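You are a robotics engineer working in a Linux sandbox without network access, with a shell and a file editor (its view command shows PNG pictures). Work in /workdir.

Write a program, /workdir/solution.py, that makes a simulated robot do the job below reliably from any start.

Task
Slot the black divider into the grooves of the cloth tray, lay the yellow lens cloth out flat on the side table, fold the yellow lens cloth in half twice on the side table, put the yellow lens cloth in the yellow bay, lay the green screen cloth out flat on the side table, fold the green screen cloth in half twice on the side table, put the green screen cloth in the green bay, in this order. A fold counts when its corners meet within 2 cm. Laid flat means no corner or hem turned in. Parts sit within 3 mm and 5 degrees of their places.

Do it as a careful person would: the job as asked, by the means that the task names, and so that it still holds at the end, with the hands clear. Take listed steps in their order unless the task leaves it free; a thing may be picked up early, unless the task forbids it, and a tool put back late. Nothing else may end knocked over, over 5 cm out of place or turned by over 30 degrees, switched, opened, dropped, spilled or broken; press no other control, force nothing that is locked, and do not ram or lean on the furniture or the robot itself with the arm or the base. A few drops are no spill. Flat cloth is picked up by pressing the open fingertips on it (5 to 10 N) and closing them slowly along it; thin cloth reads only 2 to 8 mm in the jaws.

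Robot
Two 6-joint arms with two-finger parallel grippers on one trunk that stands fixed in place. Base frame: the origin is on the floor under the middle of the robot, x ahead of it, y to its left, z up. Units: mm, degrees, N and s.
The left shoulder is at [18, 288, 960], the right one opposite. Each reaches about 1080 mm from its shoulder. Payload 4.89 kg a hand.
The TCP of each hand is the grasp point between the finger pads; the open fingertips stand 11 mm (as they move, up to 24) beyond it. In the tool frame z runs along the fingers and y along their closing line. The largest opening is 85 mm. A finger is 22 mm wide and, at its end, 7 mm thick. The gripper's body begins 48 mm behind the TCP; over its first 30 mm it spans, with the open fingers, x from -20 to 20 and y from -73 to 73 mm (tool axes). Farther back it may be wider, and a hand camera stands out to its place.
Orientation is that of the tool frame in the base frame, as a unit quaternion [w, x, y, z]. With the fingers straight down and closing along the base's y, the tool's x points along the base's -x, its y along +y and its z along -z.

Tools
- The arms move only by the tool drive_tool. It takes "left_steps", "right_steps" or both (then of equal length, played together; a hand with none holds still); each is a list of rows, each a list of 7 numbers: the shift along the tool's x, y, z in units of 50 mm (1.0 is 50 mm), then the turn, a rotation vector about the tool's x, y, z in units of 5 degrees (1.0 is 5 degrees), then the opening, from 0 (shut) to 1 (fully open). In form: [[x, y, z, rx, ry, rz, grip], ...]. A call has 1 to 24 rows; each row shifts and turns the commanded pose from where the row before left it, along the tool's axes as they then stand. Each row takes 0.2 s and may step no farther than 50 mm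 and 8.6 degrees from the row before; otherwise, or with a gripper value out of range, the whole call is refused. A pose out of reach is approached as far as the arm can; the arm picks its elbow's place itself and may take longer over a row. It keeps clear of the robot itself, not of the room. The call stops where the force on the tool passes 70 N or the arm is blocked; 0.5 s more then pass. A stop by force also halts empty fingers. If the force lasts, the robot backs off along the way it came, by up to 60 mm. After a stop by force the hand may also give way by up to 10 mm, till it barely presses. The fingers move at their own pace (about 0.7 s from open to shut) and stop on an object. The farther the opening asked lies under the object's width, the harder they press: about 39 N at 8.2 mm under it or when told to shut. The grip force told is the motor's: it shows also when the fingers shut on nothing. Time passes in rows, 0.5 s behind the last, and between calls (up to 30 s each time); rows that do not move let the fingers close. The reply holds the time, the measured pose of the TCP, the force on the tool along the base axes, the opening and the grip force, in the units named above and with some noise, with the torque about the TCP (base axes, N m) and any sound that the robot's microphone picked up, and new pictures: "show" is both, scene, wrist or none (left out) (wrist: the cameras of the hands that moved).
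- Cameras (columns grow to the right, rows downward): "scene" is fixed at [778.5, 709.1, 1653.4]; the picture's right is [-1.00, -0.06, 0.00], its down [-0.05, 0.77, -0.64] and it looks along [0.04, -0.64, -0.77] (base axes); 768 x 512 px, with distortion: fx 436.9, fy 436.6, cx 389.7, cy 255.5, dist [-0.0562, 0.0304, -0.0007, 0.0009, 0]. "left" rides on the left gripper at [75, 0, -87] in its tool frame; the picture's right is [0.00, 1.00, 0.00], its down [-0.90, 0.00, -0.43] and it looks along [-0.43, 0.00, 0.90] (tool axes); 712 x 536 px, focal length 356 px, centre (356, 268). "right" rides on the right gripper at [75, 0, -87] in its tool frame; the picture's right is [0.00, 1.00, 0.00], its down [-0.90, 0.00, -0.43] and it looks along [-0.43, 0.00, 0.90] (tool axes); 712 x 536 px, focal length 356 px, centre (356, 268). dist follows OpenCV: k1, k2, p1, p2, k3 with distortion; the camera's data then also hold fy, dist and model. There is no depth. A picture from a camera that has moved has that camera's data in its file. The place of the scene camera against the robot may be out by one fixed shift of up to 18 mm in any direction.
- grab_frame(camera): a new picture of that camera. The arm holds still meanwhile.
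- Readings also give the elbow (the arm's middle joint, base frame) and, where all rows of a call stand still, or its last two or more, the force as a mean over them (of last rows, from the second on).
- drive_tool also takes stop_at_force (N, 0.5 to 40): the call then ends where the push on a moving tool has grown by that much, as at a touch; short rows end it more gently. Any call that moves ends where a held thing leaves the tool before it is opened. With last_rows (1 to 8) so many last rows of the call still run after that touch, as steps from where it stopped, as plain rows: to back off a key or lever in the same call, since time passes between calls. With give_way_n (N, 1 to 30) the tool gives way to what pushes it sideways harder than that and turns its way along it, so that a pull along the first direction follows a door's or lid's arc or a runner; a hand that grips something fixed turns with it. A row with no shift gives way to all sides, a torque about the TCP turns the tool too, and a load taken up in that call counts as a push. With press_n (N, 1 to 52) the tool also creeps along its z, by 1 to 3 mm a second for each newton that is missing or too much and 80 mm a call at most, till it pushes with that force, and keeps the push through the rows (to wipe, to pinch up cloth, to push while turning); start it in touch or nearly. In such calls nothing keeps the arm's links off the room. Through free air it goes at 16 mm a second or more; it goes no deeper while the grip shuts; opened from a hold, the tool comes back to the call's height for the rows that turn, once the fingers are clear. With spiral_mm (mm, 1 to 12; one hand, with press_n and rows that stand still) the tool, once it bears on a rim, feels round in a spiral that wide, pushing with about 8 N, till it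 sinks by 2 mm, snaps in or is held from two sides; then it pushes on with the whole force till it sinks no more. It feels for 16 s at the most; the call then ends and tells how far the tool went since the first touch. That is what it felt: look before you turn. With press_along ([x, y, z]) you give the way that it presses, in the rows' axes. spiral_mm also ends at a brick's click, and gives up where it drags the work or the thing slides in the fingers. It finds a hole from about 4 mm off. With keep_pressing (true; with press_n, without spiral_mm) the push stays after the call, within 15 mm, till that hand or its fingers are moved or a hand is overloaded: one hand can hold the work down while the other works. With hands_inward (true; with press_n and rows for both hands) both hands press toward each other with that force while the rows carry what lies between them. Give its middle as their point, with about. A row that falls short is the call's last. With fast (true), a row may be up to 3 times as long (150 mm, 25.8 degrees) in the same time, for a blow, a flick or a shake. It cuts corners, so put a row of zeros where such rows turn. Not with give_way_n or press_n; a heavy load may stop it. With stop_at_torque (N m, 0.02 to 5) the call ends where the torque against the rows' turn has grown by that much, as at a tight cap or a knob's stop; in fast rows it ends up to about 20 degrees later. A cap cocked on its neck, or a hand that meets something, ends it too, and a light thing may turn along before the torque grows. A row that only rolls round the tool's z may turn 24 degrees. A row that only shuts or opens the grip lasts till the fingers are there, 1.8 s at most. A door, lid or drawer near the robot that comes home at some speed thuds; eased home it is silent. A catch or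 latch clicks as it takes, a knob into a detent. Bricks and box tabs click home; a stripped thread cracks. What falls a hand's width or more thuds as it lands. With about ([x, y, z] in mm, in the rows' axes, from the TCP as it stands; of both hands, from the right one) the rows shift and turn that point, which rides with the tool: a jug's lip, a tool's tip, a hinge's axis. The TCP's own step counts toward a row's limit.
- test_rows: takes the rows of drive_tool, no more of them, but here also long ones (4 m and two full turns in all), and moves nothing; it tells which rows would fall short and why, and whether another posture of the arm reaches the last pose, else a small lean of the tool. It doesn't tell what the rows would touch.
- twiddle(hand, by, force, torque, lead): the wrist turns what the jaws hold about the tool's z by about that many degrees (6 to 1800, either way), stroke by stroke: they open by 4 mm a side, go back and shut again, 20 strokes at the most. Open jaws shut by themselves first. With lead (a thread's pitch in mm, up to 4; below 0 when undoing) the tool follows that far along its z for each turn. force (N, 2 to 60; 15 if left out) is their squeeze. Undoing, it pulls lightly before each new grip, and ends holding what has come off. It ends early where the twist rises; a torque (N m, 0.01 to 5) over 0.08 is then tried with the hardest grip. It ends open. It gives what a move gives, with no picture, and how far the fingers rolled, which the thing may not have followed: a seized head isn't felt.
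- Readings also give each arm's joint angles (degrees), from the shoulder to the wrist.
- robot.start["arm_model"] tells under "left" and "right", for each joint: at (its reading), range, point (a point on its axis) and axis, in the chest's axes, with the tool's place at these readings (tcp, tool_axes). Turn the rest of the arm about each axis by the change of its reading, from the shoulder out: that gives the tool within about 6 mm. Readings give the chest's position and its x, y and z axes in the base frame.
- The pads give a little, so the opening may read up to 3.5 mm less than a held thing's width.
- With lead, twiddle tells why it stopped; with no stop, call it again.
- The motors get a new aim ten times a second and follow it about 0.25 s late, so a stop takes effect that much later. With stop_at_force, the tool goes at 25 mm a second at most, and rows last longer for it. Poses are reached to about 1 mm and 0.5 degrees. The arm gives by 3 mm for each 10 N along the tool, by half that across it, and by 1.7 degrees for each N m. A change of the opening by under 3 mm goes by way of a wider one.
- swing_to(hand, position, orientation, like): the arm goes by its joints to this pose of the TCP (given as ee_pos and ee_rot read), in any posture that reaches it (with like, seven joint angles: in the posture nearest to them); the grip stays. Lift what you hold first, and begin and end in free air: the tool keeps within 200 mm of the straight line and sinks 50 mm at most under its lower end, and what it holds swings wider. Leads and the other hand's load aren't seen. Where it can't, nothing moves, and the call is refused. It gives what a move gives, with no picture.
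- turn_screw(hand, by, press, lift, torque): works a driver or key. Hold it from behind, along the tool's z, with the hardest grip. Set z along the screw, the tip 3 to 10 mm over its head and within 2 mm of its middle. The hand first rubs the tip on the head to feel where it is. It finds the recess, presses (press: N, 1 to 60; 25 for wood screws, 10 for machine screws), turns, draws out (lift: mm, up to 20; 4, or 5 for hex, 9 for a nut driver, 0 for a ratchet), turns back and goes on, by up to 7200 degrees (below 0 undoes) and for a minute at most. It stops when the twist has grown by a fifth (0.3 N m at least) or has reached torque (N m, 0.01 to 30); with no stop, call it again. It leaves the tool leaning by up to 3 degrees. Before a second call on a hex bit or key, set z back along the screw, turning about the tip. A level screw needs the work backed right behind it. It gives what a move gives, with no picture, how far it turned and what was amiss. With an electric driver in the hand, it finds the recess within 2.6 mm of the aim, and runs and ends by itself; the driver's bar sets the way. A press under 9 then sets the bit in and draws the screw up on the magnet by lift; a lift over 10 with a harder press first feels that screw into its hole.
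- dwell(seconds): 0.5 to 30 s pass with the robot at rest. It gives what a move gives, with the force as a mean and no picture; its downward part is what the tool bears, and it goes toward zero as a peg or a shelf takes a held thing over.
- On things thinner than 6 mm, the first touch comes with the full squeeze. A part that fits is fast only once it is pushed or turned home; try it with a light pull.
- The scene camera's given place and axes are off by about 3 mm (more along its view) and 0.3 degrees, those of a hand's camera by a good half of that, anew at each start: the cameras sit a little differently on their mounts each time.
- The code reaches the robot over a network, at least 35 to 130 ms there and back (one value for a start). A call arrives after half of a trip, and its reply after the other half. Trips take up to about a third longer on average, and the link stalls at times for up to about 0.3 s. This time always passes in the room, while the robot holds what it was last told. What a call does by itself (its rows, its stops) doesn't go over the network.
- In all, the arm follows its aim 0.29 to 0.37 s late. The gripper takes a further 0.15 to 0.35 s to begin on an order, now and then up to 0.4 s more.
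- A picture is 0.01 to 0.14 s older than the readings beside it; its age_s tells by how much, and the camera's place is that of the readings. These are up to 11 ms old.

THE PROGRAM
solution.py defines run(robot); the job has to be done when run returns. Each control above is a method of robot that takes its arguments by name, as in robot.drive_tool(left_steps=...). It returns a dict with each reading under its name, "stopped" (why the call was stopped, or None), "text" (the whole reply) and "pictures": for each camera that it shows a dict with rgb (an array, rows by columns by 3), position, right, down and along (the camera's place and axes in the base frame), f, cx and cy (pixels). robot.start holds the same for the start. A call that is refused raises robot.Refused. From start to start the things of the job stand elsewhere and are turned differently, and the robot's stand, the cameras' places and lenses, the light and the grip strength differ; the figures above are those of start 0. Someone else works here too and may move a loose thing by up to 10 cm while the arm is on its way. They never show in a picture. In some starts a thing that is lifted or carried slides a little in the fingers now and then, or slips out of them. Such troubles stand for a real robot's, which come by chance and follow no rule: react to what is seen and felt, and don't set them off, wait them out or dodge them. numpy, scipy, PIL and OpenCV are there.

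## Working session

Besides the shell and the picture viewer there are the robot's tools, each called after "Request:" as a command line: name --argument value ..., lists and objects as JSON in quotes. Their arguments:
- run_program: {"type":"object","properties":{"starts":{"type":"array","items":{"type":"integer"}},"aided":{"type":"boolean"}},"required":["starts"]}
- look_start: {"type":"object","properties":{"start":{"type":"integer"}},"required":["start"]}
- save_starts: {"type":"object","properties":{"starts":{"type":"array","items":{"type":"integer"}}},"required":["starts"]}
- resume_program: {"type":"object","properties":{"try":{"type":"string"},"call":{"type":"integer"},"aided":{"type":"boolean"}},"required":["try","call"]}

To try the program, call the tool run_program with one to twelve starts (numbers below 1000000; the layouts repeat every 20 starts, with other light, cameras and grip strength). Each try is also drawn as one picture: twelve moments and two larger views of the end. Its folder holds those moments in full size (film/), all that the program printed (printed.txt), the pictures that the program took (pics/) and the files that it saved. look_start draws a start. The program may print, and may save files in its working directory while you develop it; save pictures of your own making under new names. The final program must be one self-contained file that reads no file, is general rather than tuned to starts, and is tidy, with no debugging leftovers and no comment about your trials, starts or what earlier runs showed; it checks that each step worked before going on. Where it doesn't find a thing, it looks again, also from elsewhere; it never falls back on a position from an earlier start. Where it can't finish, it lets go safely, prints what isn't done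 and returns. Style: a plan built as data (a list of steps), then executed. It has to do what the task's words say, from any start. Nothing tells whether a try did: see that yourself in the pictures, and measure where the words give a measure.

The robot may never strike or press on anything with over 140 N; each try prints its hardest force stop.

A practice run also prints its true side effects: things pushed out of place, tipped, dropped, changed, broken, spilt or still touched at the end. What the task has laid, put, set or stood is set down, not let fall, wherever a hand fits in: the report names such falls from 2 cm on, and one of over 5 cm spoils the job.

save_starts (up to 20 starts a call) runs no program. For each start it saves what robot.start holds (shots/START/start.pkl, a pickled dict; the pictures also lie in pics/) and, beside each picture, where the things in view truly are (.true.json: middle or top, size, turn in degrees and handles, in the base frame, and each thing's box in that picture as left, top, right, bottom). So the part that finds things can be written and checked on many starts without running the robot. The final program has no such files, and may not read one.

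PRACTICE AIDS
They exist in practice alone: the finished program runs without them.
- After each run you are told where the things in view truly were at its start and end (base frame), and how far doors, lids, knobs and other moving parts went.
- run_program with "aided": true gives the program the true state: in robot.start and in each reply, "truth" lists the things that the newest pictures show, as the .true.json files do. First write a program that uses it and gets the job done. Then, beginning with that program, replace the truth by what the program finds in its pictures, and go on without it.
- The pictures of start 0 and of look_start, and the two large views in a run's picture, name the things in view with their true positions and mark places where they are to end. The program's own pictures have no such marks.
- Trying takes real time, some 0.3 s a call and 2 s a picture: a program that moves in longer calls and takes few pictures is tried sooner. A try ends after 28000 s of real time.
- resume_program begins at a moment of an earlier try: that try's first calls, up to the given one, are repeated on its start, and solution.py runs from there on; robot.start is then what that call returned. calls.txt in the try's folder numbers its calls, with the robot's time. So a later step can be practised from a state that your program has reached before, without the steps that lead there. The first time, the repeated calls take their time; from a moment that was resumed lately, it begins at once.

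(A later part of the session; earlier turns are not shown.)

```bash
cd /workdir; cat dev/main.py; cat dev/dbg.py; cat dev/x26.py; cat dev/build.py
```

```text
# ---------------------------------------------------------------- the plan

TIME_LIMIT = 4000.0
Step = namedtuple("Step", "what act done tries needs_last", defaults=(False,))


def plan(table):
    """The steps of the job, and those that tidy up whether or not the job got done."""
    divider = Divider(table)
    stand = Stand(table, divider)
    job = [Step("find the table and the tray", table.survey, lambda: table.felt, 3),
           Step("slot the divider into the tray", divider.slot, divider.seated, 8),
           Step("slide the divider's stand out of the way", stand.park, stand.is_parked, 4)]
    for colour in ("yellow", "green"):
        cloth = Cloth(table, colour)
        job += [Step(f"lay the {colour} cloth out flat", cloth.lay_out, cloth.lies_flat, 70),
                Step(f"fold the {colour} cloth in half", cloth.fold_toward, partial(cloth.is_folded, 1), 10, True),
                Step(f"fold the {colour} cloth in half again", cloth.fold_across, partial(cloth.is_folded, 2), 10, True),
                Step(f"put the {colour} cloth in the {colour} bay", cloth.stow, cloth.is_stowed, 6, True)]
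    tidying = [Step("slide the divider's stand back", stand.put_back, stand.is_back, 4),
               Step("take the hands clear", table.withdraw, table.hands_clear, 2)]
    return job, tidying


def carry_out(steps, table, deadline):
    """Do and check each step; after a failure go back to the last step whose result still holds. Gives what is left."""
    def guarded(call):
        try:
            return call()
        except (Setback, table.arms.robot.Refused) as trouble:
            say("SETBACK", trouble)  #D
            if call != table.free_hands:
                guarded(table.free_hands)
            return False

    index, tries = 0, Counter()
    while index < len(steps) and tries[index] < steps[index].tries and table.arms.now["clock"] < deadline:
        if dtime(deadline): break  #D
        say("STEP", steps[index].what, tries[index], "clk %.0f" % table.arms.now["clock"])  #D
        tries[index] += 1
        guarded(steps[index].act)
        if guarded(steps[index].done):
            index += 1
            continue
        while steps[index].needs_last and not guarded(steps[index - 1].done):
            index -= 1
    return steps[index:]


def run(robot):
    table = Table(Arms(robot))
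    job, tidying = plan(table)
    job = dplan(job, table)  #D
    left = carry_out(job, table, TIME_LIMIT)
    if table.felt:
        left += [rest for step in tidying for rest in carry_out([step], table, np.inf)]
    say("END", len(left), "clk %.0f real %.0f" % (table.arms.now["clock"], time.time() - _T0))  #D
    print("Not done: " + "; ".join(step.what for step in left) if left else "All steps are done and checked.")


import os, time, sys, pickle, builtins, traceback
START=int(os.getcwd().split('start')[-1].split('_')[0]) if 'start' in os.getcwd() else -1
_LOG=open('log.txt','a',buffering=1) if START>=0 else sys.stdout
def say(*a): builtins.print(*a,file=_LOG)
def caller():
    f=sys._getframe(2)
    return (f.f_back if f.f_code.co_name=='grasp' else f).f_code.co_name
_RNG=np.random.default_rng(abs(START)+7)
def vary(tag,*options):
    k=int(_RNG.integers(len(options))); say('VARY %s%d'%(tag,options.index(options[k]))); return options[k]
_T0=time.time(); _N=[0]; _K=[0]
def dcall(arms,r,rows):
    _N[0]+=1
    s='#%d t%.0f clk %.1f'%(_N[0],time.time()-_T0,r.get('clock',0))
    for h in rows:
        e=np.linalg.norm(np.array(r[h+'_ee_pos'])-arms.aim[h][0])
        s+=' %s[%d] %s e%.0f F%s g%.1f'%(h[0].upper(),len(rows[h]),np.round(r[h+'_ee_pos']).astype(int).tolist(),e,r[h+'_force'],r[h+'_finger_gap'])
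    if r.get('stopped'): s+=' STOP '+str(r['stopped'])[:70]
    lines=[l for l in r['text'].split('\n') if not any(l.startswith(p) for p in('clock','left_','right_','chest','left joints','right joints','stopped in'))]
    if lines: s+=' || '+' '.join(lines)[:200]
    say(s)
def dpic(name,pic):
    _K[0]+=1; cv2.imwrite('d%02d_%s_%d.jpg'%(_K[0],name,START),pic['rgb'][::-1,::-1,::-1],[1,92])
def dshots(arms,name,cams):
    if SHOTS:
        for c in cams: dpic(name+c[0],arms.robot.grab_frame(camera=c)['pictures'][c])
def dtruth(arms,key,grab=False):
    t=arms.now.get('truth')
    if t is not None and grab: t=arms.robot.grab_frame(camera='scene').get('truth')
    for o in t or []:
        if key in o['name']: say('   T',o['name'],o.get('centre'),o.get('yaw'),o.get('tilt'),o.get('foot_top_z'))
def dview(cloth,v,name):
    if v is None: say('  view none',name); return
    good=sorted(v.corners,key=lambda c:c.flaw)[:4]
    im=np.ascontiguousarray(v.views[0].rgb[:,:,::-1]).copy(); _K[0]+=1
    px=lambda p:(int(round(p[1]-ORIGIN[1])),int(round(p[0]-ORIGIN[0])))
    if name in('look','peek'):
        for p in v.border[::12]: cv2.circle(im,px(p),0,(0,0,255),-1)
        for c in v.corners:
            cv2.line(im,px(c.at+c.out*5),px(c.at+c.out*18),(255,0,0) if c.flaw<2.5 else (0,0,255),1)
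        (x0,x1),(y0,y1)=(570,970),(-370,170)
    else:
        for p in v.quad: cv2.circle(im,px(p),1,(0,0,255),-1)
        (x0,x1),(y0,y1)=(580,800),(-220,110)
    im=im[int(x0-ORIGIN[0]):int(x1-ORIGIN[0]),int(y0-ORIGIN[1]):int(y1-ORIGIN[1])][::-1,::-1].copy()
    cr=np.percentile(v.creases[grown(v.region,-6)],[95,99.5]) if grown(v.region,-6).any() else (0,0)
    text='s%.0f m%.0f y%.0f c%.1f '%(v.side,v.missing.max(),v.stray,cr[1])+' '.join('%.0f'%l for l in v.lengths)
    cv2.putText(im,text,(4,im.shape[0]-8),0,0.45,(0,0,0),3); cv2.putText(im,text,(4,im.shape[0]-8),0,0.45,(255,255,255),1)
    cv2.imwrite('d%02d_%s_%d.png'%(_K[0],name,START),im)
    say('  view d%02d'%_K[0],name,'side %.0f'%v.side,'sides',np.round(v.lengths).astype(int).tolist(),'miss',np.round(v.missing,1).tolist(),'stray %.1f crease %.1f %.1f'%(v.stray,*cr),'mid',np.round(v.middle).tolist(),'flaws',[round(c.flaw,1) for c in good])
    if name!='peek' and (name!='look' or v.side>225):
        pickle.dump(dict(colour=cloth.colour,z=cloth.table.z,pictures=_LAST[:]),open('v%02d_%s.pkl'%(_K[0],name),'wb'))
_LAST=[]
_pictures=Arms.pictures
def _dpictures(self,*a,**k):
    r=_pictures(self,*a,**k); _LAST[:]=r; return r
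Arms.pictures=_dpictures
def dbay(cloth,picture):
    dpic('bay',picture)
    pickle.dump(dict(colour=cloth.colour,z=cloth.table.z,tray=tuple(cloth.table.tray),bare=cloth.bare,after=picture),open('v%02d_bay.pkl'%_K[0],'wb'))
def dfit(arms,pictures,rough):
    _K[0]+=1; t=[o for o in arms.now.get('truth') or [] if o['name']=='black divider']; say('   T',t and (t[0]['centre'],t[0]['yaw'],t[0]['tilt']))
    pickle.dump((pictures,tuple(rough),t),open('fit%02d.pkl'%_K[0],'wb'))
def dtime(deadline): return deadline<np.inf and time.time()-_T0>LIMIT
SHOTS=True; LIMIT=3300
def dplan(job,table): return job
LIMIT=3300
class _More(list):
    """extra green rounds while there is real time left"""
    def __init__(s,job,table): super().__init__(job); s.table=table; s.rounds=0
_carry=carry_out
def carry_out(steps,table,deadline):
    left=_carry(steps,table,deadline)
    if deadline<np.inf: say('JOB',len(left),'clk %.0f real %.0f'%(table.arms.now['clock'],time.time()-_T0))
    while deadline<np.inf and not left and time.time()-_T0<2700:
        old=steps[-1].act.__self__; cloth=Cloth(table,'green'); cloth.bare=old.bare
        left=_carry([Step("lay the green cloth out flat",cloth.lay_out,cloth.lies_flat,70),Step("fold the green cloth in half",cloth.fold_toward,partial(cloth.is_folded,1),10,True),
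               Step("fold the green cloth in half again",cloth.fold_across,partial(cloth.is_folded,2),10,True),Step("put the green cloth in the green bay",cloth.stow,cloth.is_stowed,6,True)],table,1e5)
    return left
import sys,re
parts=['core','table','cloth','main']
src=''.join(open('dev/%s.py'%p).read() for p in parts)
if sys.argv[1]=='final':
    out=[];dedent=None
    for l in src.split('\n'):
        ind=len(l)-len(l.lstrip())
        if l.endswith('#D'):
            if l.strip().startswith('try:'): dedent=ind
            elif l.strip().startswith('finally:'): dedent=None
            continue
        out.append(l[4:] if dedent is not None else l)
    src='\n'.join(out)
else:
    src+=open('dev/dbg.py').read()+''.join(open(f).read() for f in sys.argv[2:])
compile(src,'solution.py','exec'); open('solution.py','w').write(src); print(len(src.split('\n')),'lines')
```

```bash
cd /workdir; cat dev/core.py
```

```text
"""Slot the divider into the cloth tray, then lay out, fold and stow the yellow and the green cloth.

Lengths are in mm and angles in degrees, in the robot's base frame; heights are above the side table.
"""
import itertools
import re
from collections import Counter, namedtuple
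from functools import partial

import cv2
import numpy as np
from scipy.optimize import differential_evolution
from scipy.spatial.transform import Rotation

HANDS = ("left", "right")
SIDE = {"left": 1.0, "right": -1.0}
OTHER = {"left": "right", "right": "left"}
UP = np.array([0.0, 0.0, 1.0])
FULL_GAP = 85.0
TIP = 24.0  # closed fingertips beyond the TCP
HELD = 0.7  # the jaws hold something when they stay this much wider than asked


class Setback(Exception):
    """A step did not work out; it can be tried again."""


# ---------------------------------------------------------------- geometry

def norm(v):
    return np.linalg.norm(v, axis=-1)


def unit(v):
    v = np.asarray(v, float)
    return v / max(norm(v), 1e-9)


def heading(v):
    return float(np.degrees(np.arctan2(v[1], v[0])))


def toward(angle):
    return np.array([np.cos(np.radians(angle)), np.sin(np.radians(angle))])


def wrap(angle, period=360.0):
    return (angle + period / 2) % period - period / 2


def across(v):
    return np.array([-v[1], v[0]])


def jaw_yaw(line, near):
    """The yaw nearest to near at which the jaws close along the line."""
    return near + wrap(heading(line) - 90 - near, 180)


def tool_axes(yaw, lean=(0.0, 0.0)):
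    """Fingers down, turned by yaw; lean is the way the fingertips slant, a level vector in degrees."""
    slant = Rotation.from_rotvec([lean[1], -lean[0], 0.0], degrees=True)
    return (slant * Rotation.from_euler("z", yaw, degrees=True)).as_matrix() @ np.diag([-1.0, 1.0, -1.0])


def fit_line(points):
    middle = points.mean(0)
    way = np.linalg.svd(points - middle, full_matrices=False)[2][0]
    return middle, way * np.sign(way @ (points[-1] - points[0]))


def crossing(first, second):
    (p, u), (q, v) = first, second
    return p + u * np.linalg.lstsq(np.stack([u, -v], 1), q - p, rcond=None)[0][0]


def patch(middle, way, length, width):
    """Points that cover a rectangle."""
    a, b = np.meshgrid(np.arange(-length / 2, length / 2 + 1, 2), np.arange(-width / 2, width / 2 + 1, 2))
    return middle + a.reshape(-1, 1) * way + b.reshape(-1, 1) * across(way)


def fit_quad(border):
    """Where the four sides of an outline cross: near right, far right, far left, near left."""
    box = cv2.boxPoints(cv2.minAreaRect(border.astype(np.float32))).astype(float)
    if cv2.contourArea(box.astype(np.float32), True) < 0:
        box = box[::-1]
    for reach in (25, 8):
        lines = []
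        for a, b in zip(box, np.roll(box, -1, 0)):
            way = unit(b - a)
            share = (border - a) @ way / max(norm(b - a), 1.0)
            near = border[(abs(share - 0.5) < 0.4) & (abs((border - a) @ across(way)) < reach)]
            if len(near) > 20:
                line = cv2.fitLine(near.astype(np.float32), cv2.DIST_HUBER, 0, 0.01, 0.01).ravel()
                a, way = line[2:], line[:2]
            lines.append((a, way))
        box = np.array([crossing(lines[k - 1], lines[k]) for k in range(4)], float)
    return np.roll(box, -np.argmin(box.sum(1)), 0)


class Box(namedtuple("Box", "middle way length width")):
    """A level rectangle; way runs along its length."""

    @classmethod
    def around(cls, points):
        middle, (a, b), angle = cv2.minAreaRect(np.asarray(points, np.float32))
        return cls(np.array(middle), toward(angle + 90 * (b > a)), max(a, b) + 1, min(a, b) + 1)

    def holds(self, points, margin=0.0):
        offset = points - self.middle
        return (abs(offset @ self.way) < self.length / 2 + margin) & (abs(offset @ across(self.way)) < self.width / 2 + margin)


# ---------------------------------------------------------------- arms

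class Arms:
    """Both arms, moved by poses in the base frame. A pose is a TCP position and the tool's axes."""

    def __init__(self, robot):
        self.robot = robot
        self.now = dict(robot.start)
        self.grip = {h: min(self.gap(h), FULL_GAP) for h in HANDS}
        self.grip = {h: (0.0 if self.now[h + "_gripper_force"] > 5 else self.grip[h]) for h in HANDS}  #D
        self.aim = {h: self.measured(h) for h in HANDS}  #D
        chest, axes = np.array(self.now["chest position"]), np.array(self.now["chest axes"])
        self.base = {h: chest + np.array(self.now["arm_model"][h]["point"][0]) @ axes for h in HANDS}

    def measured(self, hand):
        w, x, y, z = self.now[hand + "_ee_rot"]
        return np.array(self.now[hand + "_ee_pos"], float), Rotation.from_quat([x, y, z, w]).as_matrix()

    def gap(self, hand):
        return self.now[hand + "_finger_gap"]

    def holds(self, hand):
        return self.gap(hand) > self.grip[hand] + HELD

    def tip(self, hand):
        p, axes = self.measured(hand)
        return p + TIP * axes[:, 2]

    def shifted(self, hand, shift):
        p, axes = self.measured(hand)
        return p + shift, axes

    def yaw(self, hand):
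        axes = self.measured(hand)[1]
        slant = Rotation.align_vectors([-UP], [axes[:, 2]])[0].as_matrix()
        return heading(-(slant @ axes)[:, 0])

    def span(self, hand, p, axes):
        """How far upper arm and forearm have to stretch for this pose."""
        wrist = p - 242.0 * axes[:, 2] - self.base[hand]
        bearing = heading(wrist) + SIDE[hand] * np.degrees(np.arcsin(min(134.0 / norm(wrist[:2]), 1.0)))
        out = np.append(toward(bearing), 0.0)
        link = unit(np.cross(axes[:, 2], np.cross(UP, out)))
        wrist = wrist - 100.0 * link * np.sign(link @ out)
        return float(np.hypot(wrist @ out, wrist[2]))

    def pose(self, hand, tip, yaw, level_jaws=False, lean=(0.0, 0.0)):
        """The most upright pose with the closed fingertips at tip, or None if that is out of reach."""
        tip = np.asarray(tip, float)
        way = unit((tip - self.base[hand])[:2])
        if level_jaws:
            way = toward(yaw) * np.sign(toward(yaw) @ way)
        for slant in range(46):
            axes = tool_axes(yaw, way * slant + lean)
            p = tip - TIP * axes[:, 2]
            if self.span(hand, p, axes) < 800.0:
                return p, axes
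        return None

    def drive(self, rows, show="none", **options):
        """Play rows for one or both hands; gives the reply and the number of rows that were played."""
        count = max(len(steps) for steps in rows.values())
        for first in range(0, count, 24):
            reply = self.robot.drive_tool(show=show if first + 24 >= count else "none", **options,
                                          **{h + "_steps": steps[first:first + 24] for h, steps in rows.items()})
            dcall(self, reply, rows)  #D
            self.now.update(reply)
            if reply["stopped"]:
                row = re.search(r"row (\d+)", reply["stopped"])
                count = min(count, first + (int(row.group(1)) if row else 1))
                break
        self.grip.update({h: steps[-1][6] * FULL_GAP for h, steps in rows.items()})
        return reply, count

    def rows(self, stages, step, turn, gaps):
        """Rows through the stages, easing into the last, and the stage that each row belongs to."""
        hands = [h for h in HANDS if any(h in stage for stage in stages)]
        at = {h: self.measured(h) for h in hands}
        rows, owner = {h: [] for h in hands}, []
        for index, stage in enumerate(stages):
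            goal = {h: stage.get(h, at[h]) for h in hands}
            turns = {h: Rotation.from_matrix(at[h][1].T @ goal[h][1]).as_rotvec(degrees=True) for h in hands}
            length = max(norm(goal[h][0] - at[h][0]) for h in hands)
            count = int(np.ceil(max(length / step, max(map(norm, turns.values())) / turn, 0.01)))
            shares = [1.0] * count + [0.3] * int(index == len(stages) - 1 and length / count > 12)
            owner += [index] * len(shares)
            for h in hands:
                axes, grip = at[h][1], gaps.get(h, self.grip[h]) / FULL_GAP
                for share in np.array(shares) / sum(shares):
                    shift = axes.T @ (goal[h][0] - at[h][0]) * share
                    rows[h].append([float(v) for v in (*shift / 50, *turns[h] * share / 5, grip)])
                    axes = axes @ Rotation.from_rotvec(turns[h] * share, degrees=True).as_matrix()
            at = goal
        self.aim.update(at)  #D
        return rows, owner

    def move(self, *stages, step=45.0, turn=8.4, rest=0, gaps=None, holding=(), **options):
        """Each stage maps hands to poses; the hands pass through the stages together."""
        if any(pose is None for stage in stages for pose in stage.values()):
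            raise Setback("a place is out of reach")
        for _ in range(4):
            rows, owner = self.rows(stages, step, turn, gaps or {})
            reply, played = self.drive({h: r + [[0.0] * 6 + r[-1][6:]] * rest for h, r in rows.items()}, **options)
            if not all(map(self.holds, holding)):
                raise Setback("the grip was lost")
            if "left the tool" not in (reply["stopped"] or ""):
                break
            stages = stages[owner[min(played, len(owner)) - 1]:]
        if reply["stopped"] and "stop_at_force" not in options and "left the tool" not in reply["stopped"]:
            raise Setback("an arm was stopped: " + reply["stopped"])
        if not reply["stopped"] and any(norm(self.measured(h)[0] - p) > 30 for h, (p, _) in stages[-1].items()):
            raise Setback("an arm fell short")
        return reply

    def touch(self, hand, pose, force=4.0, press=None):
        """Go slowly toward a pose; tells whether something was met, and then leans on it with press."""
        met = bool(self.move({hand: pose}, step=4, stop_at_force=force)["stopped"])
        if met and press:
            self.fingers({hand: [self.grip[hand]] * 4}, press_n=press)
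        return met

    def fingers(self, gaps, **options):
        """One still row for each opening."""
        return self.drive({h: [[0.0] * 6 + [float(g) / FULL_GAP] for g in np.atleast_1d(gap)] for h, gap in gaps.items()}, **options)[0]

    def pictures(self, poses, *by_way_of, **options):
        """Go to the poses and take a picture with each of those hands."""
        shots = self.move(*by_way_of, poses, rest=1, show="wrist", **options)["pictures"]
        return [shots[h] if h in shots else self.robot.grab_frame(camera=h)["pictures"][h] for h in poses]


# ---------------------------------------------------------------- pictures

ORIGIN = np.array([480.0, -660.0])
SHAPE = (680, 1320)
GRID = np.stack(np.meshgrid(np.arange(SHAPE[0]), np.arange(SHAPE[1]), indexing="ij"), -1) + ORIGIN
LINE = 12  # a dark bar up to this wide is a line
COLOURS = {"yellow": (36, 64, 0.54, 0.15), "green": (95, 170, 0.25, 0.08)}  # hue range, least saturation and value


def cell(points):
    index = np.round(np.asarray(points) - ORIGIN).astype(int)
    return np.clip(index[..., 0], 0, SHAPE[0] - 1), np.clip(index[..., 1], 0, SHAPE[1] - 1)


def sample(picture, points):
    """The colours that a hand camera sees at a 2-d array of points, and where the open fingers leave them in view."""
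    offset = points - np.asarray(picture["position"])
    depth = np.maximum(offset @ picture["along"], 1.0)
    x, y = offset @ picture["right"] / depth, offset @ picture["down"] / depth
    column, row = (picture["f"] * x + picture["cx"]).astype(np.float32), (picture["f"] * y + picture["cy"]).astype(np.float32)
    rows, columns = picture["rgb"].shape[:2]
    fingers = (y > 0.66) | (y > 0.11 + 0.7 * np.maximum(abs(x) - 0.47, 0)) & (abs(x) > 0.3 + 0.6 * np.maximum(y - 0.33, 0))
    seen = (column > 2) & (column < columns - 3) & (row > 2) & (row < rows - 3) & ~fingers
    return cv2.remap(picture["rgb"], column, row, cv2.INTER_LINEAR), seen


def grown(mask, radius):
    """A mask widened by a radius, or narrowed by a negative one."""
    if radius < 0:
        return ~grown(~mask, -radius)
    return cv2.distanceTransform((~mask).astype(np.uint8), cv2.DIST_L2, 5) <= radius + 0.01


def regions(mask, least):
    """The connected regions of at least that area, largest first."""
    count, labels, stats, _ = cv2.connectedComponentsWithStats(mask.astype(np.uint8))
    areas = stats[:, cv2.CC_STAT_AREA]
    return [labels == k for k in sorted(range(1, count), key=lambda k: -areas[k]) if areas[k] >= least]


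def outline(region):
    """A region's border, counter-clockwise, a point every millimetre."""
    contours = cv2.findContours(region.astype(np.uint8), cv2.RETR_EXTERNAL, cv2.CHAIN_APPROX_NONE)[0]
    points = max(contours, key=cv2.contourArea)[:, 0, ::-1] + ORIGIN
    if cv2.contourArea(points.astype(np.float32), True) < 0:
        points = points[::-1]
    points = (np.roll(points, 1, 0) + 2 * points + np.roll(points, -1, 0)) / 4
    closed = np.vstack([points, points[:1]])
    length = np.append(0, np.cumsum(norm(np.diff(closed, axis=0))))
    return np.stack([np.interp(np.arange(0, length[-1], 1.0), length, closed[:, k]) for k in (0, 1)], 1)


class TopView:
    """A picture redrawn on the level plane at z, a pixel to the millimetre."""

    def __init__(self, picture, z):
        self.rgb, self.seen = sample(picture, np.dstack([GRID, np.full(SHAPE, z)]))
        smooth = cv2.GaussianBlur(self.rgb, (0, 0), 0.8).astype(np.float32) / 255
        self.hue, self.saturation, self.value = cv2.split(cv2.cvtColor(smooth, cv2.COLOR_RGB2HSV))
        warm = (self.hue > 12) & (self.hue < 42) & (self.saturation > 0.16) & (self.saturation < 0.54)
        self.light = np.percentile(self.value[warm], 80) if warm.any() else 1.0
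        lit = warm & (self.value > 0.9 * self.light)
        tint = np.median(self.saturation[lit]) if lit.any() else 0.3
        glare = (self.value > 0.97) & (self.saturation < 0.5)
        self.wood = self.seen & (glare | warm & (self.saturation > 0.7 * tint) & (self.value > 0.45 * self.light))

    def colour(self, name):
        low, high, saturation, value = COLOURS[name]
        return (self.hue > low) & (self.hue < high) & (self.saturation > saturation) & (self.value > value)

    def cool(self):
        """Green or blue."""
        return (self.hue > 80) & (self.hue < 270) & (self.saturation > 0.25) & (self.value > 0.1 * self.light)

    def grain(self):
        """The strength of fine detail that, unlike an edge, runs every way; a weave has much more of it than a smooth face."""
        shade = np.log(self.rgb.sum(2, dtype=np.float32) + 20)
        detail = np.sqrt(abs(cv2.cornerMinEigenVal(shade - cv2.GaussianBlur(shade, (0, 0), 1.5), 5)))
        return cv2.medianBlur(np.clip(1e4 * detail, 0, 255).astype(np.uint8), 9)

    def lines(self, width, faintest):
        """How much darker than both their sides lines up to that width are; zero elsewhere."""
        around = cv2.morphologyEx(self.value, cv2.MORPH_CLOSE, np.ones((width, width))) + 1e-3
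        darkest = cv2.erode(self.value, np.ones((7, 7)))
        return ((self.value < (around + darkest) / 2) & (darkest < faintest * around) & ~grown(self.cool(), 2)) * (1 - self.value / around)

    def black(self):
        """Narrow faces that are very dark, or dark and, unlike shadows on the wood, grey."""
        red, _, blue = cv2.split(cv2.GaussianBlur(self.rgb.astype(np.float32), (0, 0), 1.0) + 4)
        grey = blue / red > 1.08 * np.median((blue / red)[self.wood] if self.wood.any() else 0.7)
        dark = (self.value < np.where(grey, 0.5, 0.33) * self.light) & ~self.cool()
        wide = grown(grown(dark | ~self.seen, -38), 50)
        return grown(grown(dark & self.seen & ~wide, -1), 1)


def agreed(views, masks):
    """Where all the views that see a place have it in their masks."""
    return np.any([v.seen for v in views], 0) & np.all([mask | ~v.seen for v, mask in zip(views, masks)], 0)
```

```bash
cd /workdir; sed -n 1,300p dev/table.py
```

```text
# ---------------------------------------------------------------- table and tray

TRAY = (340.0, 168.0)
BAY = 162.0
FLOOR, RIM = 4.0, 40.0
VANTAGES = ((690, 190, 0), (760, 320, 20), (640, 120, -20), (720, 250, 60))  # ahead, aside and higher


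class Table:
    """The side table: its height, its front edge, the tray on it and what else takes up room there."""

    def __init__(self, arms):
        self.arms = arms
        self.felt = False
        self.camera_error = None

    def at(self, hand, place, height, yaw, **options):
        return self.arms.pose(hand, [*place, self.z + height], yaw, **options)

    def aside(self, hand):
        return self.at(hand, (self.edge + 10, self.spot + SIDE[hand] * 340), 260, 0)

    def height(self, hand):
        return self.arms.tip(hand)[2] - self.z

    def overviews(self):
        """Pairs of pictures of the whole table, each from another place."""
        for ahead, aside, higher in VANTAGES:
            poses = {h: self.arms.pose(h, [ahead, SIDE[h] * aside, self.arms.base[h][2] + 170 + higher], 0) for h in HANDS}
            yield self.arms.pictures(poses, gaps=dict.fromkeys(HANDS, FULL_GAP))

    def survey(self):
        for pictures in self.overviews():
            self.z = self.level_of(pictures)
            if self.chart(pictures):
                self.feel_height()
                self.felt = self.chart(pictures)
                return
        raise Setback("the table with the tray is not in view")

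    @staticmethod
    def level_of(pictures):
        """The height at which two pictures match best."""
        def match(z):
            grid = GRID[::4, ::4]
            (a, seen), (b, also) = (sample(picture, np.dstack([grid, np.full(grid.shape[:2], z)])) for picture in pictures)
            a, b = (cv2.Laplacian(cv2.GaussianBlur(np.log(rgb + 10.0), (0, 0), 1.5), -1)[grown(seen & also, -5)] for rgb in (a, b))
            return (a * b).sum() / np.sqrt((a * a).sum() * (b * b).sum() + 1e-9)
        rough = max(np.arange(600.0, 950.0, 8.0), key=match)
        return max(rough + np.arange(-7.0, 8.0), key=match)

    def chart(self, pictures):
        views = [TopView(picture, self.z) for picture in pictures]
        top = regions(grown(np.any([v.wood & (v.value > 0.8 * v.light) for v in views], 0), -3), 40000)
        self.tray = self.find_tray(views)
        if not (top and self.tray):
            return False
        top = grown(top[0], 3)
        self.edge = float(np.median(GRID[top.argmax(0), 0, 0][top.any(0)])) - 0.5
        self.top = (GRID[..., 0] > self.edge) & Box.around(GRID[top]).holds(GRID)
        self.tray_hand = "right" if self.tray.middle[1] < 0 else "left"
        self.away = -SIDE[self.tray_hand]
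        self.taken = np.zeros(SHAPE, bool)
        self.note(views)
        self.spot = self.find_spot()
        say("TABLE z %.1f edge %.1f spot %.0f" % (self.z, self.edge, self.spot), self.tray)  #D
        return True

    def feel_height(self):
        hand, place = OTHER[self.tray_hand], (self.edge + 30, self.clear_place(50, 50, self.spot))
        self.arms.move({hand: self.at(hand, place, 35, 0)}, gaps={hand: 0.0})
        if not self.arms.touch(hand, self.at(hand, place, -25, 0), press=3):
            raise Setback("the table was not felt where it was seen")
        self.z = self.arms.tip(hand)[2]
        self.arms.move({hand: self.at(hand, place, 120, 0)}, {hand: self.aside(hand)})

    def note(self, views):
        """Keep track of where the two cloths lie, and where other things do."""
        things = agreed(views, [~v.wood & ~grown(v.colour("yellow") | v.colour("green"), 8) for v in views])
        self.taken &= ~np.any([v.wood for v in views], 0)
        self.taken |= grown(grown(things & self.top & ~self.tray.holds(GRID, 10), -3), 3)
        self.cloths = agreed(views, [v.colour("yellow") | v.colour("green") for v in views])

    def in_the_way(self):
        return self.taken | self.tray.holds(GRID)

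    def clear_place(self, depth, length, near):
        """The nearest y at which a stretch along the front edge is free."""
        strip = (GRID[:, 0, 0] > self.edge + 6) & (GRID[:, 0, 0] < self.edge + depth)
        busy = (self.in_the_way() | self.cloths | ~self.top)[strip].sum(0) > 3
        free = GRID[0, np.convolve(busy, np.ones(length), "same") == 0, 1]
        if not len(free):
            raise Setback("there is no room along the table's edge")
        return float(free[np.argmin(abs(free - near))])

    def find_spot(self):
        """The y of the work spot: as far from the tray as the nearest wide thing beyond it allows."""
        strip = (GRID[:, 0, 0] > self.edge + 20) & (GRID[:, 0, 0] < self.edge + 250)
        wide = grown(grown(self.taken, -40), 40) | ~self.top
        beyond = self.away * (GRID[0, :, 1] - self.tray.middle[1])
        room = beyond[wide[strip].any(0) & (beyond > 450)].min(initial=700)
        return float(self.tray.middle[1] + self.away * (room - 172))

    @staticmethod
    def find_tray(views):
        """The pair of a yellow and a green square that lie side by side; way points to the green one."""
        found = []
        for view in views:
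            squares = [[(Box.around(GRID[r]), r.sum()) for r in regions(view.colour(colour), 9000)] for colour in COLOURS]
            for (yellow, filled), (green, also) in itertools.product(*squares):
                line = green.middle - yellow.middle
                ragged = 2 - filled / (yellow.length * yellow.width) - also / (green.length * green.width)
                found.append((abs(norm(line) - TRAY[0] / 2) / 50 + 3 * ragged, (yellow.middle + green.middle) / 2, unit(line)))
        cost, middle, way = min(found, key=lambda pair: pair[0], default=(9, None, None))
        return Box(middle, way, *TRAY) if cost < 1.2 else None

    def tray_yaw(self):
        """The yaw at which the jaws close along the tray, with the camera on the side away from the work spot."""
        return jaw_yaw(self.tray.way, self.away * 90)

    def close_look(self, hand, place, height, yaw, **options):
        """One hand's picture from above a place, the other hand out of the way."""
        poses = {hand: self.at(hand, place, height, yaw), OTHER[hand]: self.aside(OTHER[hand])}
        if norm(poses[OTHER[hand]][0] - self.arms.measured(OTHER[hand])[0]) < 20:
            del poses[OTHER[hand]]
        picture = self.arms.pictures(poses, gaps={} if options.get("holding") else {hand: FULL_GAP}, **options)[0]
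        if hand == self.tray_hand and self.camera_error is not None:
            picture = dict(picture, position=picture["position"] - self.arms.measured(hand)[1] @ self.camera_error)
        return picture

    def over_tray(self, yaw=None, higher=0, **options):
        yaw = self.tray_yaw() if yaw is None else yaw
        return self.close_look(self.tray_hand, self.tray.middle + 25 * toward(yaw), 165 + higher, yaw, **options)

    def sight_tray(self, yaw=None, **options):
        """Find the tray anew from above, by the rectangle of its two bay floors; gives the picture."""
        for higher in (0, 0, 120, 0):
            picture = self.over_tray(yaw, higher, **options)
            view = TopView(picture, self.z + FLOOR)
            tray = self.find_tray([view])
            if tray is None:
                continue
            floors = [r for colour in COLOURS for r in regions(view.colour(colour), 9000) if tray.holds(GRID[r].mean(0))]
            quad = fit_quad(np.vstack([outline(floor) for floor in floors]))
            sides = np.roll(quad, -1, 0) - quad
            way = unit(sum(side * np.sign(side @ tray.way) for side in sides if abs(unit(side) @ tray.way) > 0.7))
            if norm(sides).min() > TRAY[1] or norm(sides).max() > TRAY[0] + 10:
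                continue
            moved, self.tray = norm(quad.mean(0) - self.tray.middle), Box(quad.mean(0), way, *TRAY)
            say("  tray", np.round(self.tray.middle, 1), "%.2f" % heading(way), np.round(norm(sides), 1))  #D
            if moved < 15 and not higher:
                return picture
        raise Setback("the tray is not where it was")

    def measure_tray(self):
        """Two looks from opposite ways give the tray's true place and the camera's own error."""
        hand, yaw, seen = self.tray_hand, self.tray_yaw(), []
        for turn in (yaw - self.away * 180, yaw):
            self.arms.move({hand: self.at(hand, self.tray.middle, 165, yaw - self.away * 90)}, gaps={hand: FULL_GAP})
            self.sight_tray(turn)
            seen.append(self.tray.middle)
        error = (seen[1] - seen[0]) / 2
        if norm(error) > 6:
            raise Setback("the tray moved while it was measured")
        self.camera_error = self.arms.measured(hand)[1].T @ np.append(error, 0)
        self.tray = self.tray._replace(middle=self.tray.middle - error)
        say("TRAY", self.tray, "error", self.camera_error)  #D

    def bay(self, colour):
        return Box(self.tray.middle + self.tray.way * TRAY[0] / 4 * (1 if colour == "green" else -1), self.tray.way, BAY, BAY)

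    def let_go(self, sweeps, wider=20, climb=0):
        """Open a little, move aside by the given shift, and rise."""
        arms = self.arms
        arms.fingers({h: min(arms.gap(h) + wider, FULL_GAP) for h in sweeps})
        if wider < 20: dshots(arms, "open", sweeps)  #D
        arms.move(*({h: arms.shifted(h, [*sweep, rise]) for h, sweep in sweeps.items()} for rise in (climb, 70)), step=18)

    def free_hands(self):
        """Set down whatever is still held, low over the work spot, and lift both hands off the table."""
        arms = self.arms
        if not self.felt:
            arms.move({h: arms.shifted(h, 100 * UP) for h in HANDS})
            return
        holders = sorted(filter(arms.holds, HANDS), key=self.height, reverse=True)
        carrier = holders[0] if holders and self.height(holders[0]) > 50 else None
        for hand in HANDS:
            if hand != carrier and (hand in holders or self.height(hand) < 100):
                self.let_go({hand: np.zeros(2)})
        if carrier:
            yaw, x, side = arms.yaw(carrier), self.edge + 130, SIDE[carrier]
            arms.move({carrier: self.at(carrier, (max(arms.tip(carrier)[0], self.edge + 70), arms.tip(carrier)[1]), 320, yaw),
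                       OTHER[carrier]: self.aside(OTHER[carrier])}, {carrier: self.at(carrier, (x, self.spot - side * 130), 320, yaw)},
                      {carrier: self.at(carrier, (x, self.spot + side * 70), 70, yaw)}, step=30)
            arms.touch(carrier, self.at(carrier, (x, self.spot + side * 90), 12, yaw))
            self.let_go({carrier: np.zeros(2)})

    def withdraw(self):
        self.free_hands()
        self.arms.move({h: self.aside(h) for h in HANDS})

    def hands_clear(self):
        return all(self.height(h) > 200 and not self.arms.holds(h) for h in HANDS)


# ---------------------------------------------------------------- divider and its stand

PLATE = (160.0, 46.0)
PLATE_TOP = FLOOR + PLATE[1]
STAND_WIDTH, STAND_TOP = 40.0, 14.0


def dark_lines(table, picture, height, width=LINE, shortest=0.8, faintest=0.7):
    """Lines over the table that are as long as the divider's edge, or as the slot in its stand; plainest first."""
    view = TopView(picture, table.z + height)
    dark = view.lines(width, faintest) * view.seen * grown(table.top, 25)
    boxes = [Box.around(GRID[r]) for r in sorted(regions(dark > 0, 250), key=lambda r: -dark[r].sum() * dark[r].mean())]
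    return [box for box in boxes if shortest < box.length / PLATE[0] < 1.15 and box.width < width and table.top[cell(box.middle)]]


def home_in(table, hand, box, near, detect):
    """Look down along a line, from above its middle, till it stays put; gives its outline and the picture."""
    for _ in range(4):
        yaw = jaw_yaw(across(box.way), near)
        if table.at(hand, box.middle, 150, yaw) is None:
            break
        picture = table.close_look(hand, box.middle, 150, yaw)
        before, box = box, next((line for line in detect(picture) if norm(line.middle - box.middle) < 130), None)
        say("  line", box and (np.round(box.middle, 1).tolist(), round(box.length), round(box.width)))  #D
        if box is None:
            break
        if norm(box.middle - before.middle) < 6 and abs(box.way @ before.way) > 0.995:
            return box, picture
    return None, None


def fit_plate(pictures, z, box):
    """The middle and the axes (length, width, thickness) of the plate that best covers what is black in the pictures."""
    views = [TopView(picture, z) for picture in pictures]
    blacks = [cv2.GaussianBlur(2.0 * view.black() - view.seen, (0, 0), 1.5) for view in views]
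    spots = np.array(list(itertools.product(np.linspace(-0.48, 0.48, 25) * PLATE[0], np.linspace(-0.45, 0.45, 10) * PLATE[1], [0])))

    def misfit(poses):
        axes = Rotation.from_euler("ZYX", poses.T[:, 3:], degrees=True).as_matrix()
        points, cover = poses.T[:, None, :3] + spots @ axes.transpose(0, 2, 1), 0.0
        for picture, black in zip(pictures, blacks):
            rays = points - picture["position"]
            scale = (z - picture["position"][2]) / rays[..., 2]
            area = abs((rays * axes[:, None, :, 2]).sum(2) / rays[..., 2]) * scale ** 2
            cover = cover + (black[cell(picture["position"][:2] + rays[..., :2] * scale[..., None])] * area).mean(1)
        return np.maximum(z - 3 - points[..., 2].min(1), 0) / 20 - cover

    middle, reach = np.array([*box.middle, z + 36, heading(box.way), 0, 0]), np.array([50, 50, 36, 20, 40, 100])
    best = differential_evolution(misfit, np.stack([middle - reach, middle + reach], 1), popsize=25, maxiter=150, tol=0.002,
                                  seed=0, polish=False, vectorized=True, updating="deferred")
    say("FIT %.2f" % -best.fun, np.round(best.x, 1).tolist())  #D
    return (best.x[:3], Rotation.from_euler("ZYX", best.x[3:], degrees=True).as_matrix()) if best.fun < -0.4 else None


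class Divider:
    """The black plate. It is held at its top edge, with its lower edge at self.reach beyond the fingertips."""

    def __init__(self, table):
        self.table, self.arms = table, table.arms
        self.reach = 24.0
        self.home = None

    @property
    def hand(self):
        return self.table.tray_hand

    def at(self, place, height, yaw, **options):
        return self.table.at(self.hand, place, height, yaw, **options)

    def along(self, way):
        return jaw_yaw(across(way), self.table.away * 90)

    def slot(self):
        if self.table.camera_error is None:
            self.table.measure_tray()
        self.take()
        self.insert()

    def sightings(self):
        """Black things of about the divider's size, then dark lines, as seen from one place after another."""
        table = self.table
        for pictures in table.overviews():
            table.note([TopView(picture, table.z) for picture in pictures])
            faces = [r for picture in pictures for r in regions(TopView(picture, table.z + 20).black() & grown(table.top, -5), 500)]
            boxes = [Box.around(GRID[face]) for face in sorted(faces, key=lambda face: -face.sum())]
            boxes = [box for box in boxes if 90 < box.length < 210 and box.width < 65]
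            boxes += [line for picture in pictures for line in dark_lines(table, picture, 20, 2 * LINE)]
            yield from [box for k, box in enumerate(boxes) if all(norm(box.middle - other.middle) > 25 for other in boxes[:k])][:3]

    def take(self):
        table, hand = self.table, self.hand
        for rough in self.sightings():
            edge, _ = home_in(table, hand, rough, table.away * 90, lambda picture: dark_lines(table, picture, PLATE_TOP, shortest=0.92))
```

```bash
cd /workdir; sed -n 300,545p dev/table.py; sed -n 266,302p dev/cloth.py
```

```text
            edge, _ = home_in(table, hand, rough, table.away * 90, lambda picture: dark_lines(table, picture, PLATE_TOP, shortest=0.92))
            if edge and rough.width < 35 and (self.home is None or norm(edge.middle - self.home.middle) < 10):
                self.take_by_edge(np.append(edge.middle, table.z + PLATE_TOP), np.append(edge.way, 0), -UP, 34.0)
                self.home = self.home or edge
                return
            yaw = self.along(rough.way)
            places = [rough.middle + 30 * toward(yaw) + aside * across(rough.way) for aside in (110, 0, -110)]
            pictures = [table.close_look(hand, place, 170, yaw) for place in places if self.at(place, 170, yaw)]
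            dfit(self.arms, pictures, rough)  #D
            found = fit_plate(pictures, table.z, rough) if len(pictures) > 1 else None
            if found:
                self.take_fallen(*found)
                return
        raise Setback("the divider is not in view")

    def grip_axes(self, length, down):
        x = length * -np.sign(length[:2] @ toward(self.along(length[:2])))
        return np.stack([x, np.cross(down, x), down], 1)

    def take_by_edge(self, top, length, down, opening):
        arms, hand, axes, depth = self.arms, self.hand, self.grip_axes(length, down), 22.0
        arms.move(*({hand: (top - (TIP + clear) * down, axes)} for clear in (55, 8)), gaps={hand: opening})
        arms.touch(hand, (top - (TIP - depth) * down, axes))
        if (arms.tip(hand) - top) @ down > 6:
            arms.fingers({hand: 0.0})
        if not 1.5 < arms.gap(hand) < 4.5:
            raise Setback("the divider is not in the jaws")
        self.reach = PLATE[1] - depth
        arms.move({hand: arms.shifted(hand, 25 * UP)}, {hand: self.at(top[:2], top[2] - self.table.z + 45, arms.yaw(hand))},
                  step=20, holding=[hand])

    def take_fallen(self, middle, axes):
        """A divider on its edge is taken by the upper one, a lying one by way of the table's edge."""
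        length, width, face = (axes * np.where(axes[2] > 0, -1, 1)).T
        if width[2] < face[2]:
            self.take_by_edge(middle - width * PLATE[1] / 2, length, width, 40.0)
        else:
            self.take_by_width(middle, length, face)
            self.turn_upright()
        self.level()

    def take_by_width(self, middle, length, down):
        arms, hand, axes = self.arms, self.hand, self.grip_axes(length, down)
        arms.move(*({hand: (middle - (TIP + clear) * down, axes)} for clear in (80, 12)), gaps={hand: PLATE[1] + 12})
        arms.touch(hand, (middle - (TIP - 12) * down, axes))
        if (arms.tip(hand) - middle) @ down > 0:
            arms.fingers({hand: [PLATE[1] + 4, PLATE[1] - 10, PLATE[1] - 10]})
        if abs(arms.gap(hand) - PLATE[1]) > 5 or not arms.holds(hand):
            self.drag_clear(middle)
            raise Setback("the divider could not be gripped where it lay")
        arms.move({hand: self.at(middle[:2], 85, arms.yaw(hand))}, step=15, holding=[hand])

    def drag_clear(self, middle):
        arms, table, hand = self.arms, self.table, self.hand
        table.let_go({hand: np.zeros(2)})
        yaw, line = arms.yaw(hand), (table.tray.middle if table.tray.holds(middle[:2]) else (table.edge + 120, table.spot)) - middle[:2]
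        arms.move({hand: self.at(middle[:2], middle[2] - table.z + 15, yaw)}, gaps={hand: 0.0})
        arms.touch(hand, self.at(middle[:2], 0, yaw))
        arms.move({hand: arms.shifted(hand, [*(unit(line) * min(norm(line) / 2, 100)), 0])}, step=8, press_n=4)

    def turn_upright(self):
        """Lay the divider down so that it juts out over the table's edge, and take it there by its thickness."""
        arms, table, hand, yaw = self.arms, self.table, self.hand, self.table.away * 90
        y, jut, lean = table.clear_place(50, 190, table.spot), 17.0, 75.0
        place = (table.edge - jut + PLATE[1] / 2, y)
        arms.move(*({hand: self.at(place, height, yaw)} for height in (75, 14)), step=25, holding=[hand])
        arms.touch(hand, self.at(place, -8, yaw))
        arms.fingers({hand: PLATE[1] + 14})
        arms.move({hand: self.at(place, 70, yaw)})
        arms.move(*({hand: self.at((table.edge - back, y), height, yaw, lean=(lean, 0))}
                    for back, height in ((70, 70), (50, 22), (2.5, 10))), gaps={hand: 40.0}, step=25)
        arms.fingers({hand: [28.0, 16.0, 6.0, 0.0]})
        dshots(arms, "edge", [hand])  #D
        if not 1.5 < arms.gap(hand) < 4.5:
            arms.move({hand: arms.shifted(hand, (-50, 0, 10))}, {hand: self.at(place, 100, yaw)}, gaps={hand: 40.0})
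            raise Setback("the divider is not in the jaws")
        arms.move({hand: self.at((table.edge + 20, y), 60, yaw, lean=(lean, 0))},
                  {hand: self.at((table.edge + 35, y), 75, yaw)}, step=20, holding=[hand])

    def level(self):
        """Stand the held divider on the table: that squares it in the jaws and tells how far it sticks out."""
        arms, table, hand, yaw = self.arms, self.table, self.hand, self.table.away * 90
        place = (table.edge + 35, table.clear_place(50, 190, table.spot))
        arms.move(*({hand: self.at(place, height, yaw)} for height in (95, 70)), step=30, holding=[hand])
        arms.touch(hand, self.at(place, 5, yaw), force=10, press=12)
        self.reach = table.height(hand)
        say("LEVEL reach %.1f" % self.reach)  #D
        arms.move({hand: self.at(place, 70 + self.reach, yaw)}, step=25, holding=[hand])

    def offset(self):
        """How far the held divider's middle lies from the fingers, toward the camera; its end is seen against a bay's floor."""
        table, yaw = self.table, self.table.tray_yaw()
        picture = table.close_look(self.hand, table.bay("yellow").middle + 75 * toward(yaw), RIM + self.reach + 25, yaw, holding=[self.hand])
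        tip, axes = self.arms.tip(self.hand), self.arms.measured(self.hand)[1]
        top = tip - (PLATE[1] - self.reach) * axes[:, 2]
        lengths, widths = np.arange(45.0, 91.0, 0.25), np.arange(-9.0, 9.1, 0.5)
        rgb = sample(picture, top + lengths[:, None, None] * axes[:, 0] + widths[:, None] * axes[:, 1])[0].astype(float)
        yellow = rgb[..., 0] - rgb[..., 2]
        covered = (yellow < np.median(yellow) / 2).sum(1) > 2
        end, camera = lengths[0] + 0.25 * covered.sum(), (picture["position"] - top) @ axes
        if end < camera[0]:
            end = camera[0] + (end - camera[0]) * (1 - PLATE[1] / camera[2])
        say("  plate end %.1f" % end)  #D
        return end - PLATE[0] / 2

    def by_corner(self, offset, out, height, tilt):
        """The pose that has the divider's lower corner on the camera's side so far from the tray's middle, that end tilted down."""
        table, yaw = self.table, self.table.tray_yaw()
        axes = tool_axes(yaw, tilt * toward(yaw))
        corner = np.append(table.tray.middle - out * toward(yaw), table.z + height)
        return corner - axes @ [offset + PLATE[0] / 2, 0.0, self.reach + TIP], axes

    def ease_in(self, pose):
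        """Let a groove's funnel steer the hand, and take the groove to be where it led."""
        arms, tray = self.arms, self.table.tray
        arms.move({self.hand: pose}, step=1.2, turn=0.4, give_way_n=1, holding=[self.hand])
        self.table.tray = tray._replace(middle=tray.middle + tray.way * ((arms.measured(self.hand)[0] - pose[0])[:2] @ tray.way))

    def insert(self):
        """One corner goes into its groove first and up to the wall; that leaves the other corner all the play there is."""
        arms, table, hand, tilt = self.arms, self.table, self.hand, 4.5
        for nudge in (0, -2, 2, 0):
            table.sight_tray(holding=[hand])
            pose = partial(self.by_corner, self.offset())
            clear, flush = BAY / 2 - 4 + nudge, BAY / 2 + 1.5 + nudge
            arms.move(*({hand: pose(clear, RIM + above, tilt)} for above in (30, 8)), step=30, holding=[hand])
            arms.move({hand: pose(clear, RIM + 2, tilt)}, step=3, holding=[hand])
            self.ease_in(pose(clear, RIM - 9, tilt))
            arms.move({hand: pose(flush, RIM - 9, tilt)}, step=2, holding=[hand])
            self.ease_in(pose(flush - 0.5, RIM - 12, 0))
            arms.touch(hand, arms.shifted(hand, (FLOOR + self.reach - 3 - table.height(hand)) * UP), force=5)
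            arms.fingers({hand: [0.0] * 6}, press_n=8)
            say("INSERT", nudge, "depth %.1f" % (table.height(hand) - self.reach))  #D
            if table.height(hand) - self.reach < FLOOR + 4:
                table.let_go({hand: np.zeros(2)})
                return
            arms.move({hand: arms.shifted(hand, 65 * UP)}, step=20, holding=[hand])
            self.level()
        raise Setback("the divider does not go into the grooves")

    def seated(self):
        """Its top edge shows along the tray's middle, and both its ends are felt to be down."""
        arms, table, hand = self.arms, self.table, self.hand
        picture, tray, yaw = table.sight_tray(), table.tray, table.tray_yaw()
        widths = np.arange(-4.0, 4.1, 0.5)
        for end in (-1, 1):
            points = tray.middle + end * np.arange(15.0, 70.0)[:, None, None] * across(tray.way) + widths[:, None] * tray.way
            value = sample(picture, np.dstack([points, np.full(points.shape[:2], table.z + PLATE_TOP)]))[0].max(2).mean(0)
            say("  seated line at %.1f contrast %.2f" % (widths[np.argmin(value)], value.min() / value.max()))  #D
            if abs(widths[np.argmin(value)]) > 3 or value.min() > 0.7 * value.max():
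                return False
        for end in (-1, 1):
            place = tray.middle + end * 45 * across(tray.way)
            arms.move(*({hand: self.at(place, PLATE_TOP + clear, yaw)} for clear in (55, 32)), gaps={hand: 0.0})
            arms.touch(hand, self.at(place, PLATE_TOP - 8, yaw), press=8)
            error = table.height(hand) - PLATE_TOP
            say("  seated top %.1f" % error)  #D
            arms.move({hand: arms.shifted(hand, 50 * UP)})
            if abs(error) > 2.5:
                return False
        return True


class Stand:
    """The divider's empty stand. It is slid along the table's edge to make room, and slid back at the end."""

    def __init__(self, table, divider):
        self.table, self.arms, self.divider = table, table.arms, divider
        self.home = self.last = self.parking = None

    @property
    def hand(self):
        return OTHER[self.table.tray_hand]

    def find(self):
        """The stand, by its slot, which has grey on both sides; gives the picture."""
        table = self.table

        def guesses():
            yield from filter(None, [self.last or self.divider.home])
            for pictures in table.overviews():
                table.note([TopView(picture, table.z) for picture in pictures])
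                yield from [line for picture in pictures for line in slots(picture)[:2]]

        def slots(picture):
            saturation = TopView(picture, table.z + STAND_TOP).saturation

            def tint(line, aside):
                return np.median(saturation[cell(patch(line.middle + aside * across(line.way), line.way, 120, 6))])
            return [line for line in dark_lines(table, picture, STAND_TOP, faintest=0.84) if not table.tray.holds(line.middle, 20)
                    and max(tint(line, 11), tint(line, -11)) < 0.6 * max(tint(line, 34), tint(line, -34))]
        for guess in guesses():
            bar, picture = home_in(table, self.hand, guess, -table.away * 90, slots)
            if bar:
                self.last = bar._replace(way=bar.way * np.sign(bar.way[1]) * table.away)
                say("STAND", self.last)  #D
                return picture
        raise Setback("the divider's stand is not in view")

    def slide(self, picture, goal):
        arms, table, hand, stand = self.arms, self.table, self.hand, self.last
        view = TopView(picture, table.z)
        cloth = view.colour("yellow") | view.colour("green")
        grip = min((35, 60, 0, -35), key=lambda s: cloth[cell(patch(stand.middle + s * stand.way, stand.way, 34, 80))].sum() // 20)

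        def pose(box, height):
            return table.at(hand, box.middle + grip * box.way, height, jaw_yaw(across(box.way), -table.away * 90), level_jaws=True)
        arms.move(*({hand: pose(stand, height)} for height in (70, STAND_TOP + 4)), gaps={hand: STAND_WIDTH + 15})
        if arms.touch(hand, pose(stand, 3)) and table.height(hand) > STAND_TOP - 8:
            raise Setback("the fingers did not get round the stand")
        arms.fingers({hand: [STAND_WIDTH + 4, STAND_WIDTH - 10]})
        if abs(arms.gap(hand) - STAND_WIDTH) > 6:
            raise Setback("the stand is not in the jaws")
        height = table.height(hand)
        lane = [self.parking._replace(middle=np.array([self.parking.middle[0], box.middle[1] + 25 * table.away * (box is not self.parking)]))
                for box in (stand, goal)]
        arms.move(*({hand: pose(box, height)} for box in (*lane, goal)), step=24, holding=[hand])
        self.last = goal
        arms.fingers({hand: STAND_WIDTH + 15})
        arms.move({hand: arms.shifted(hand, 70 * UP)})

    def park(self):
        table, picture = self.table, self.find()
        self.home = self.home or self.last
        self.parking = self.parking or Box(np.array([table.edge + 38, table.clear_place(62, 200, table.spot + 385 * table.away)]),
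                                           np.array([0.0, table.away]), *self.last[2:])
        self.slide(picture, self.parking)

    def put_back(self):
        if self.parking:
            self.slide(self.find(), self.home)

    def is_at(self, goal):
        self.find()
        return norm(self.last.middle - goal.middle) < 20 and self.last.way @ goal.way > 0.98

    def is_parked(self):
        return self.parking is not None and self.is_at(self.parking)

    def is_back(self):
        return self.parking is None or self.is_at(self.home)

    def drape(self, width, yaws, end, low, turn=0):
        """Draw the cloth that hangs between the hands over the table's front edge onto the table."""
        path = [(-18, CLOTH + 4, 0), (-18, 120, 0), (end - 70, 35, 0.45), (end, low, 1)]
        self.arms.move(*(self.both(ahead, height, width, {h: yaws[h] + SIDE[h] * turn * share for h in HANDS})
                         for ahead, height, share in path), step=26, holding=HANDS)

    @staticmethod
    def hem_yaws(places):
        """The yaws at which the jaws close across the line between two places, cameras outward."""
        turn = wrap(heading(places["left"] - places["right"]) - 90)
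        return {h: turn - SIDE[h] * 90 for h in HANDS}

    def lay_down(self, width=None):
        """Lay the cloth down from two neighbouring corners."""
        yaws = {h: np.copysign(90, yaw) for h, yaw in self.level_yaws().items()}
        if width is None:
            width = self.stretch(yaws, 160)
        else:
            self.arms.move(self.both(80, CLOTH + 4, width, yaws), step=35, holding=HANDS)
        self.drape(width, yaws, CLOTH - 8, 4, 45)
        self.table.let_go({h: 50 * toward(SIDE[h] * 45) for h in HANDS})

    def open_up(self, view):
        """Hand the cloth on from tip to tip till the hands have two neighbouring corners, and lay it down from them."""
        arms, table = self.arms, self.table
        holder, worst, opening = self.pick_up(view), 0.0, 38.0
        self.trail(holder)
        for _ in range(6):
            hand, held = OTHER[holder], arms.tip(holder)[:2]
            corners = self.peek(hand, (table.edge + 125, table.spot + SIDE[hand] * 60)).corners
            reach = {c: norm(c.at - held) / CLOTH for c in corners
                     if SIDE[hand] * (c.at - held)[1] > 60 and self.can_pinch({hand: c.grip(0)})}
            tip = max(reach, key=reach.get, default=None)
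            if tip is None or reach[tip] < 0.62:
                self.bunched.append(held)
                raise Setback("the cloth hangs bunched")
```

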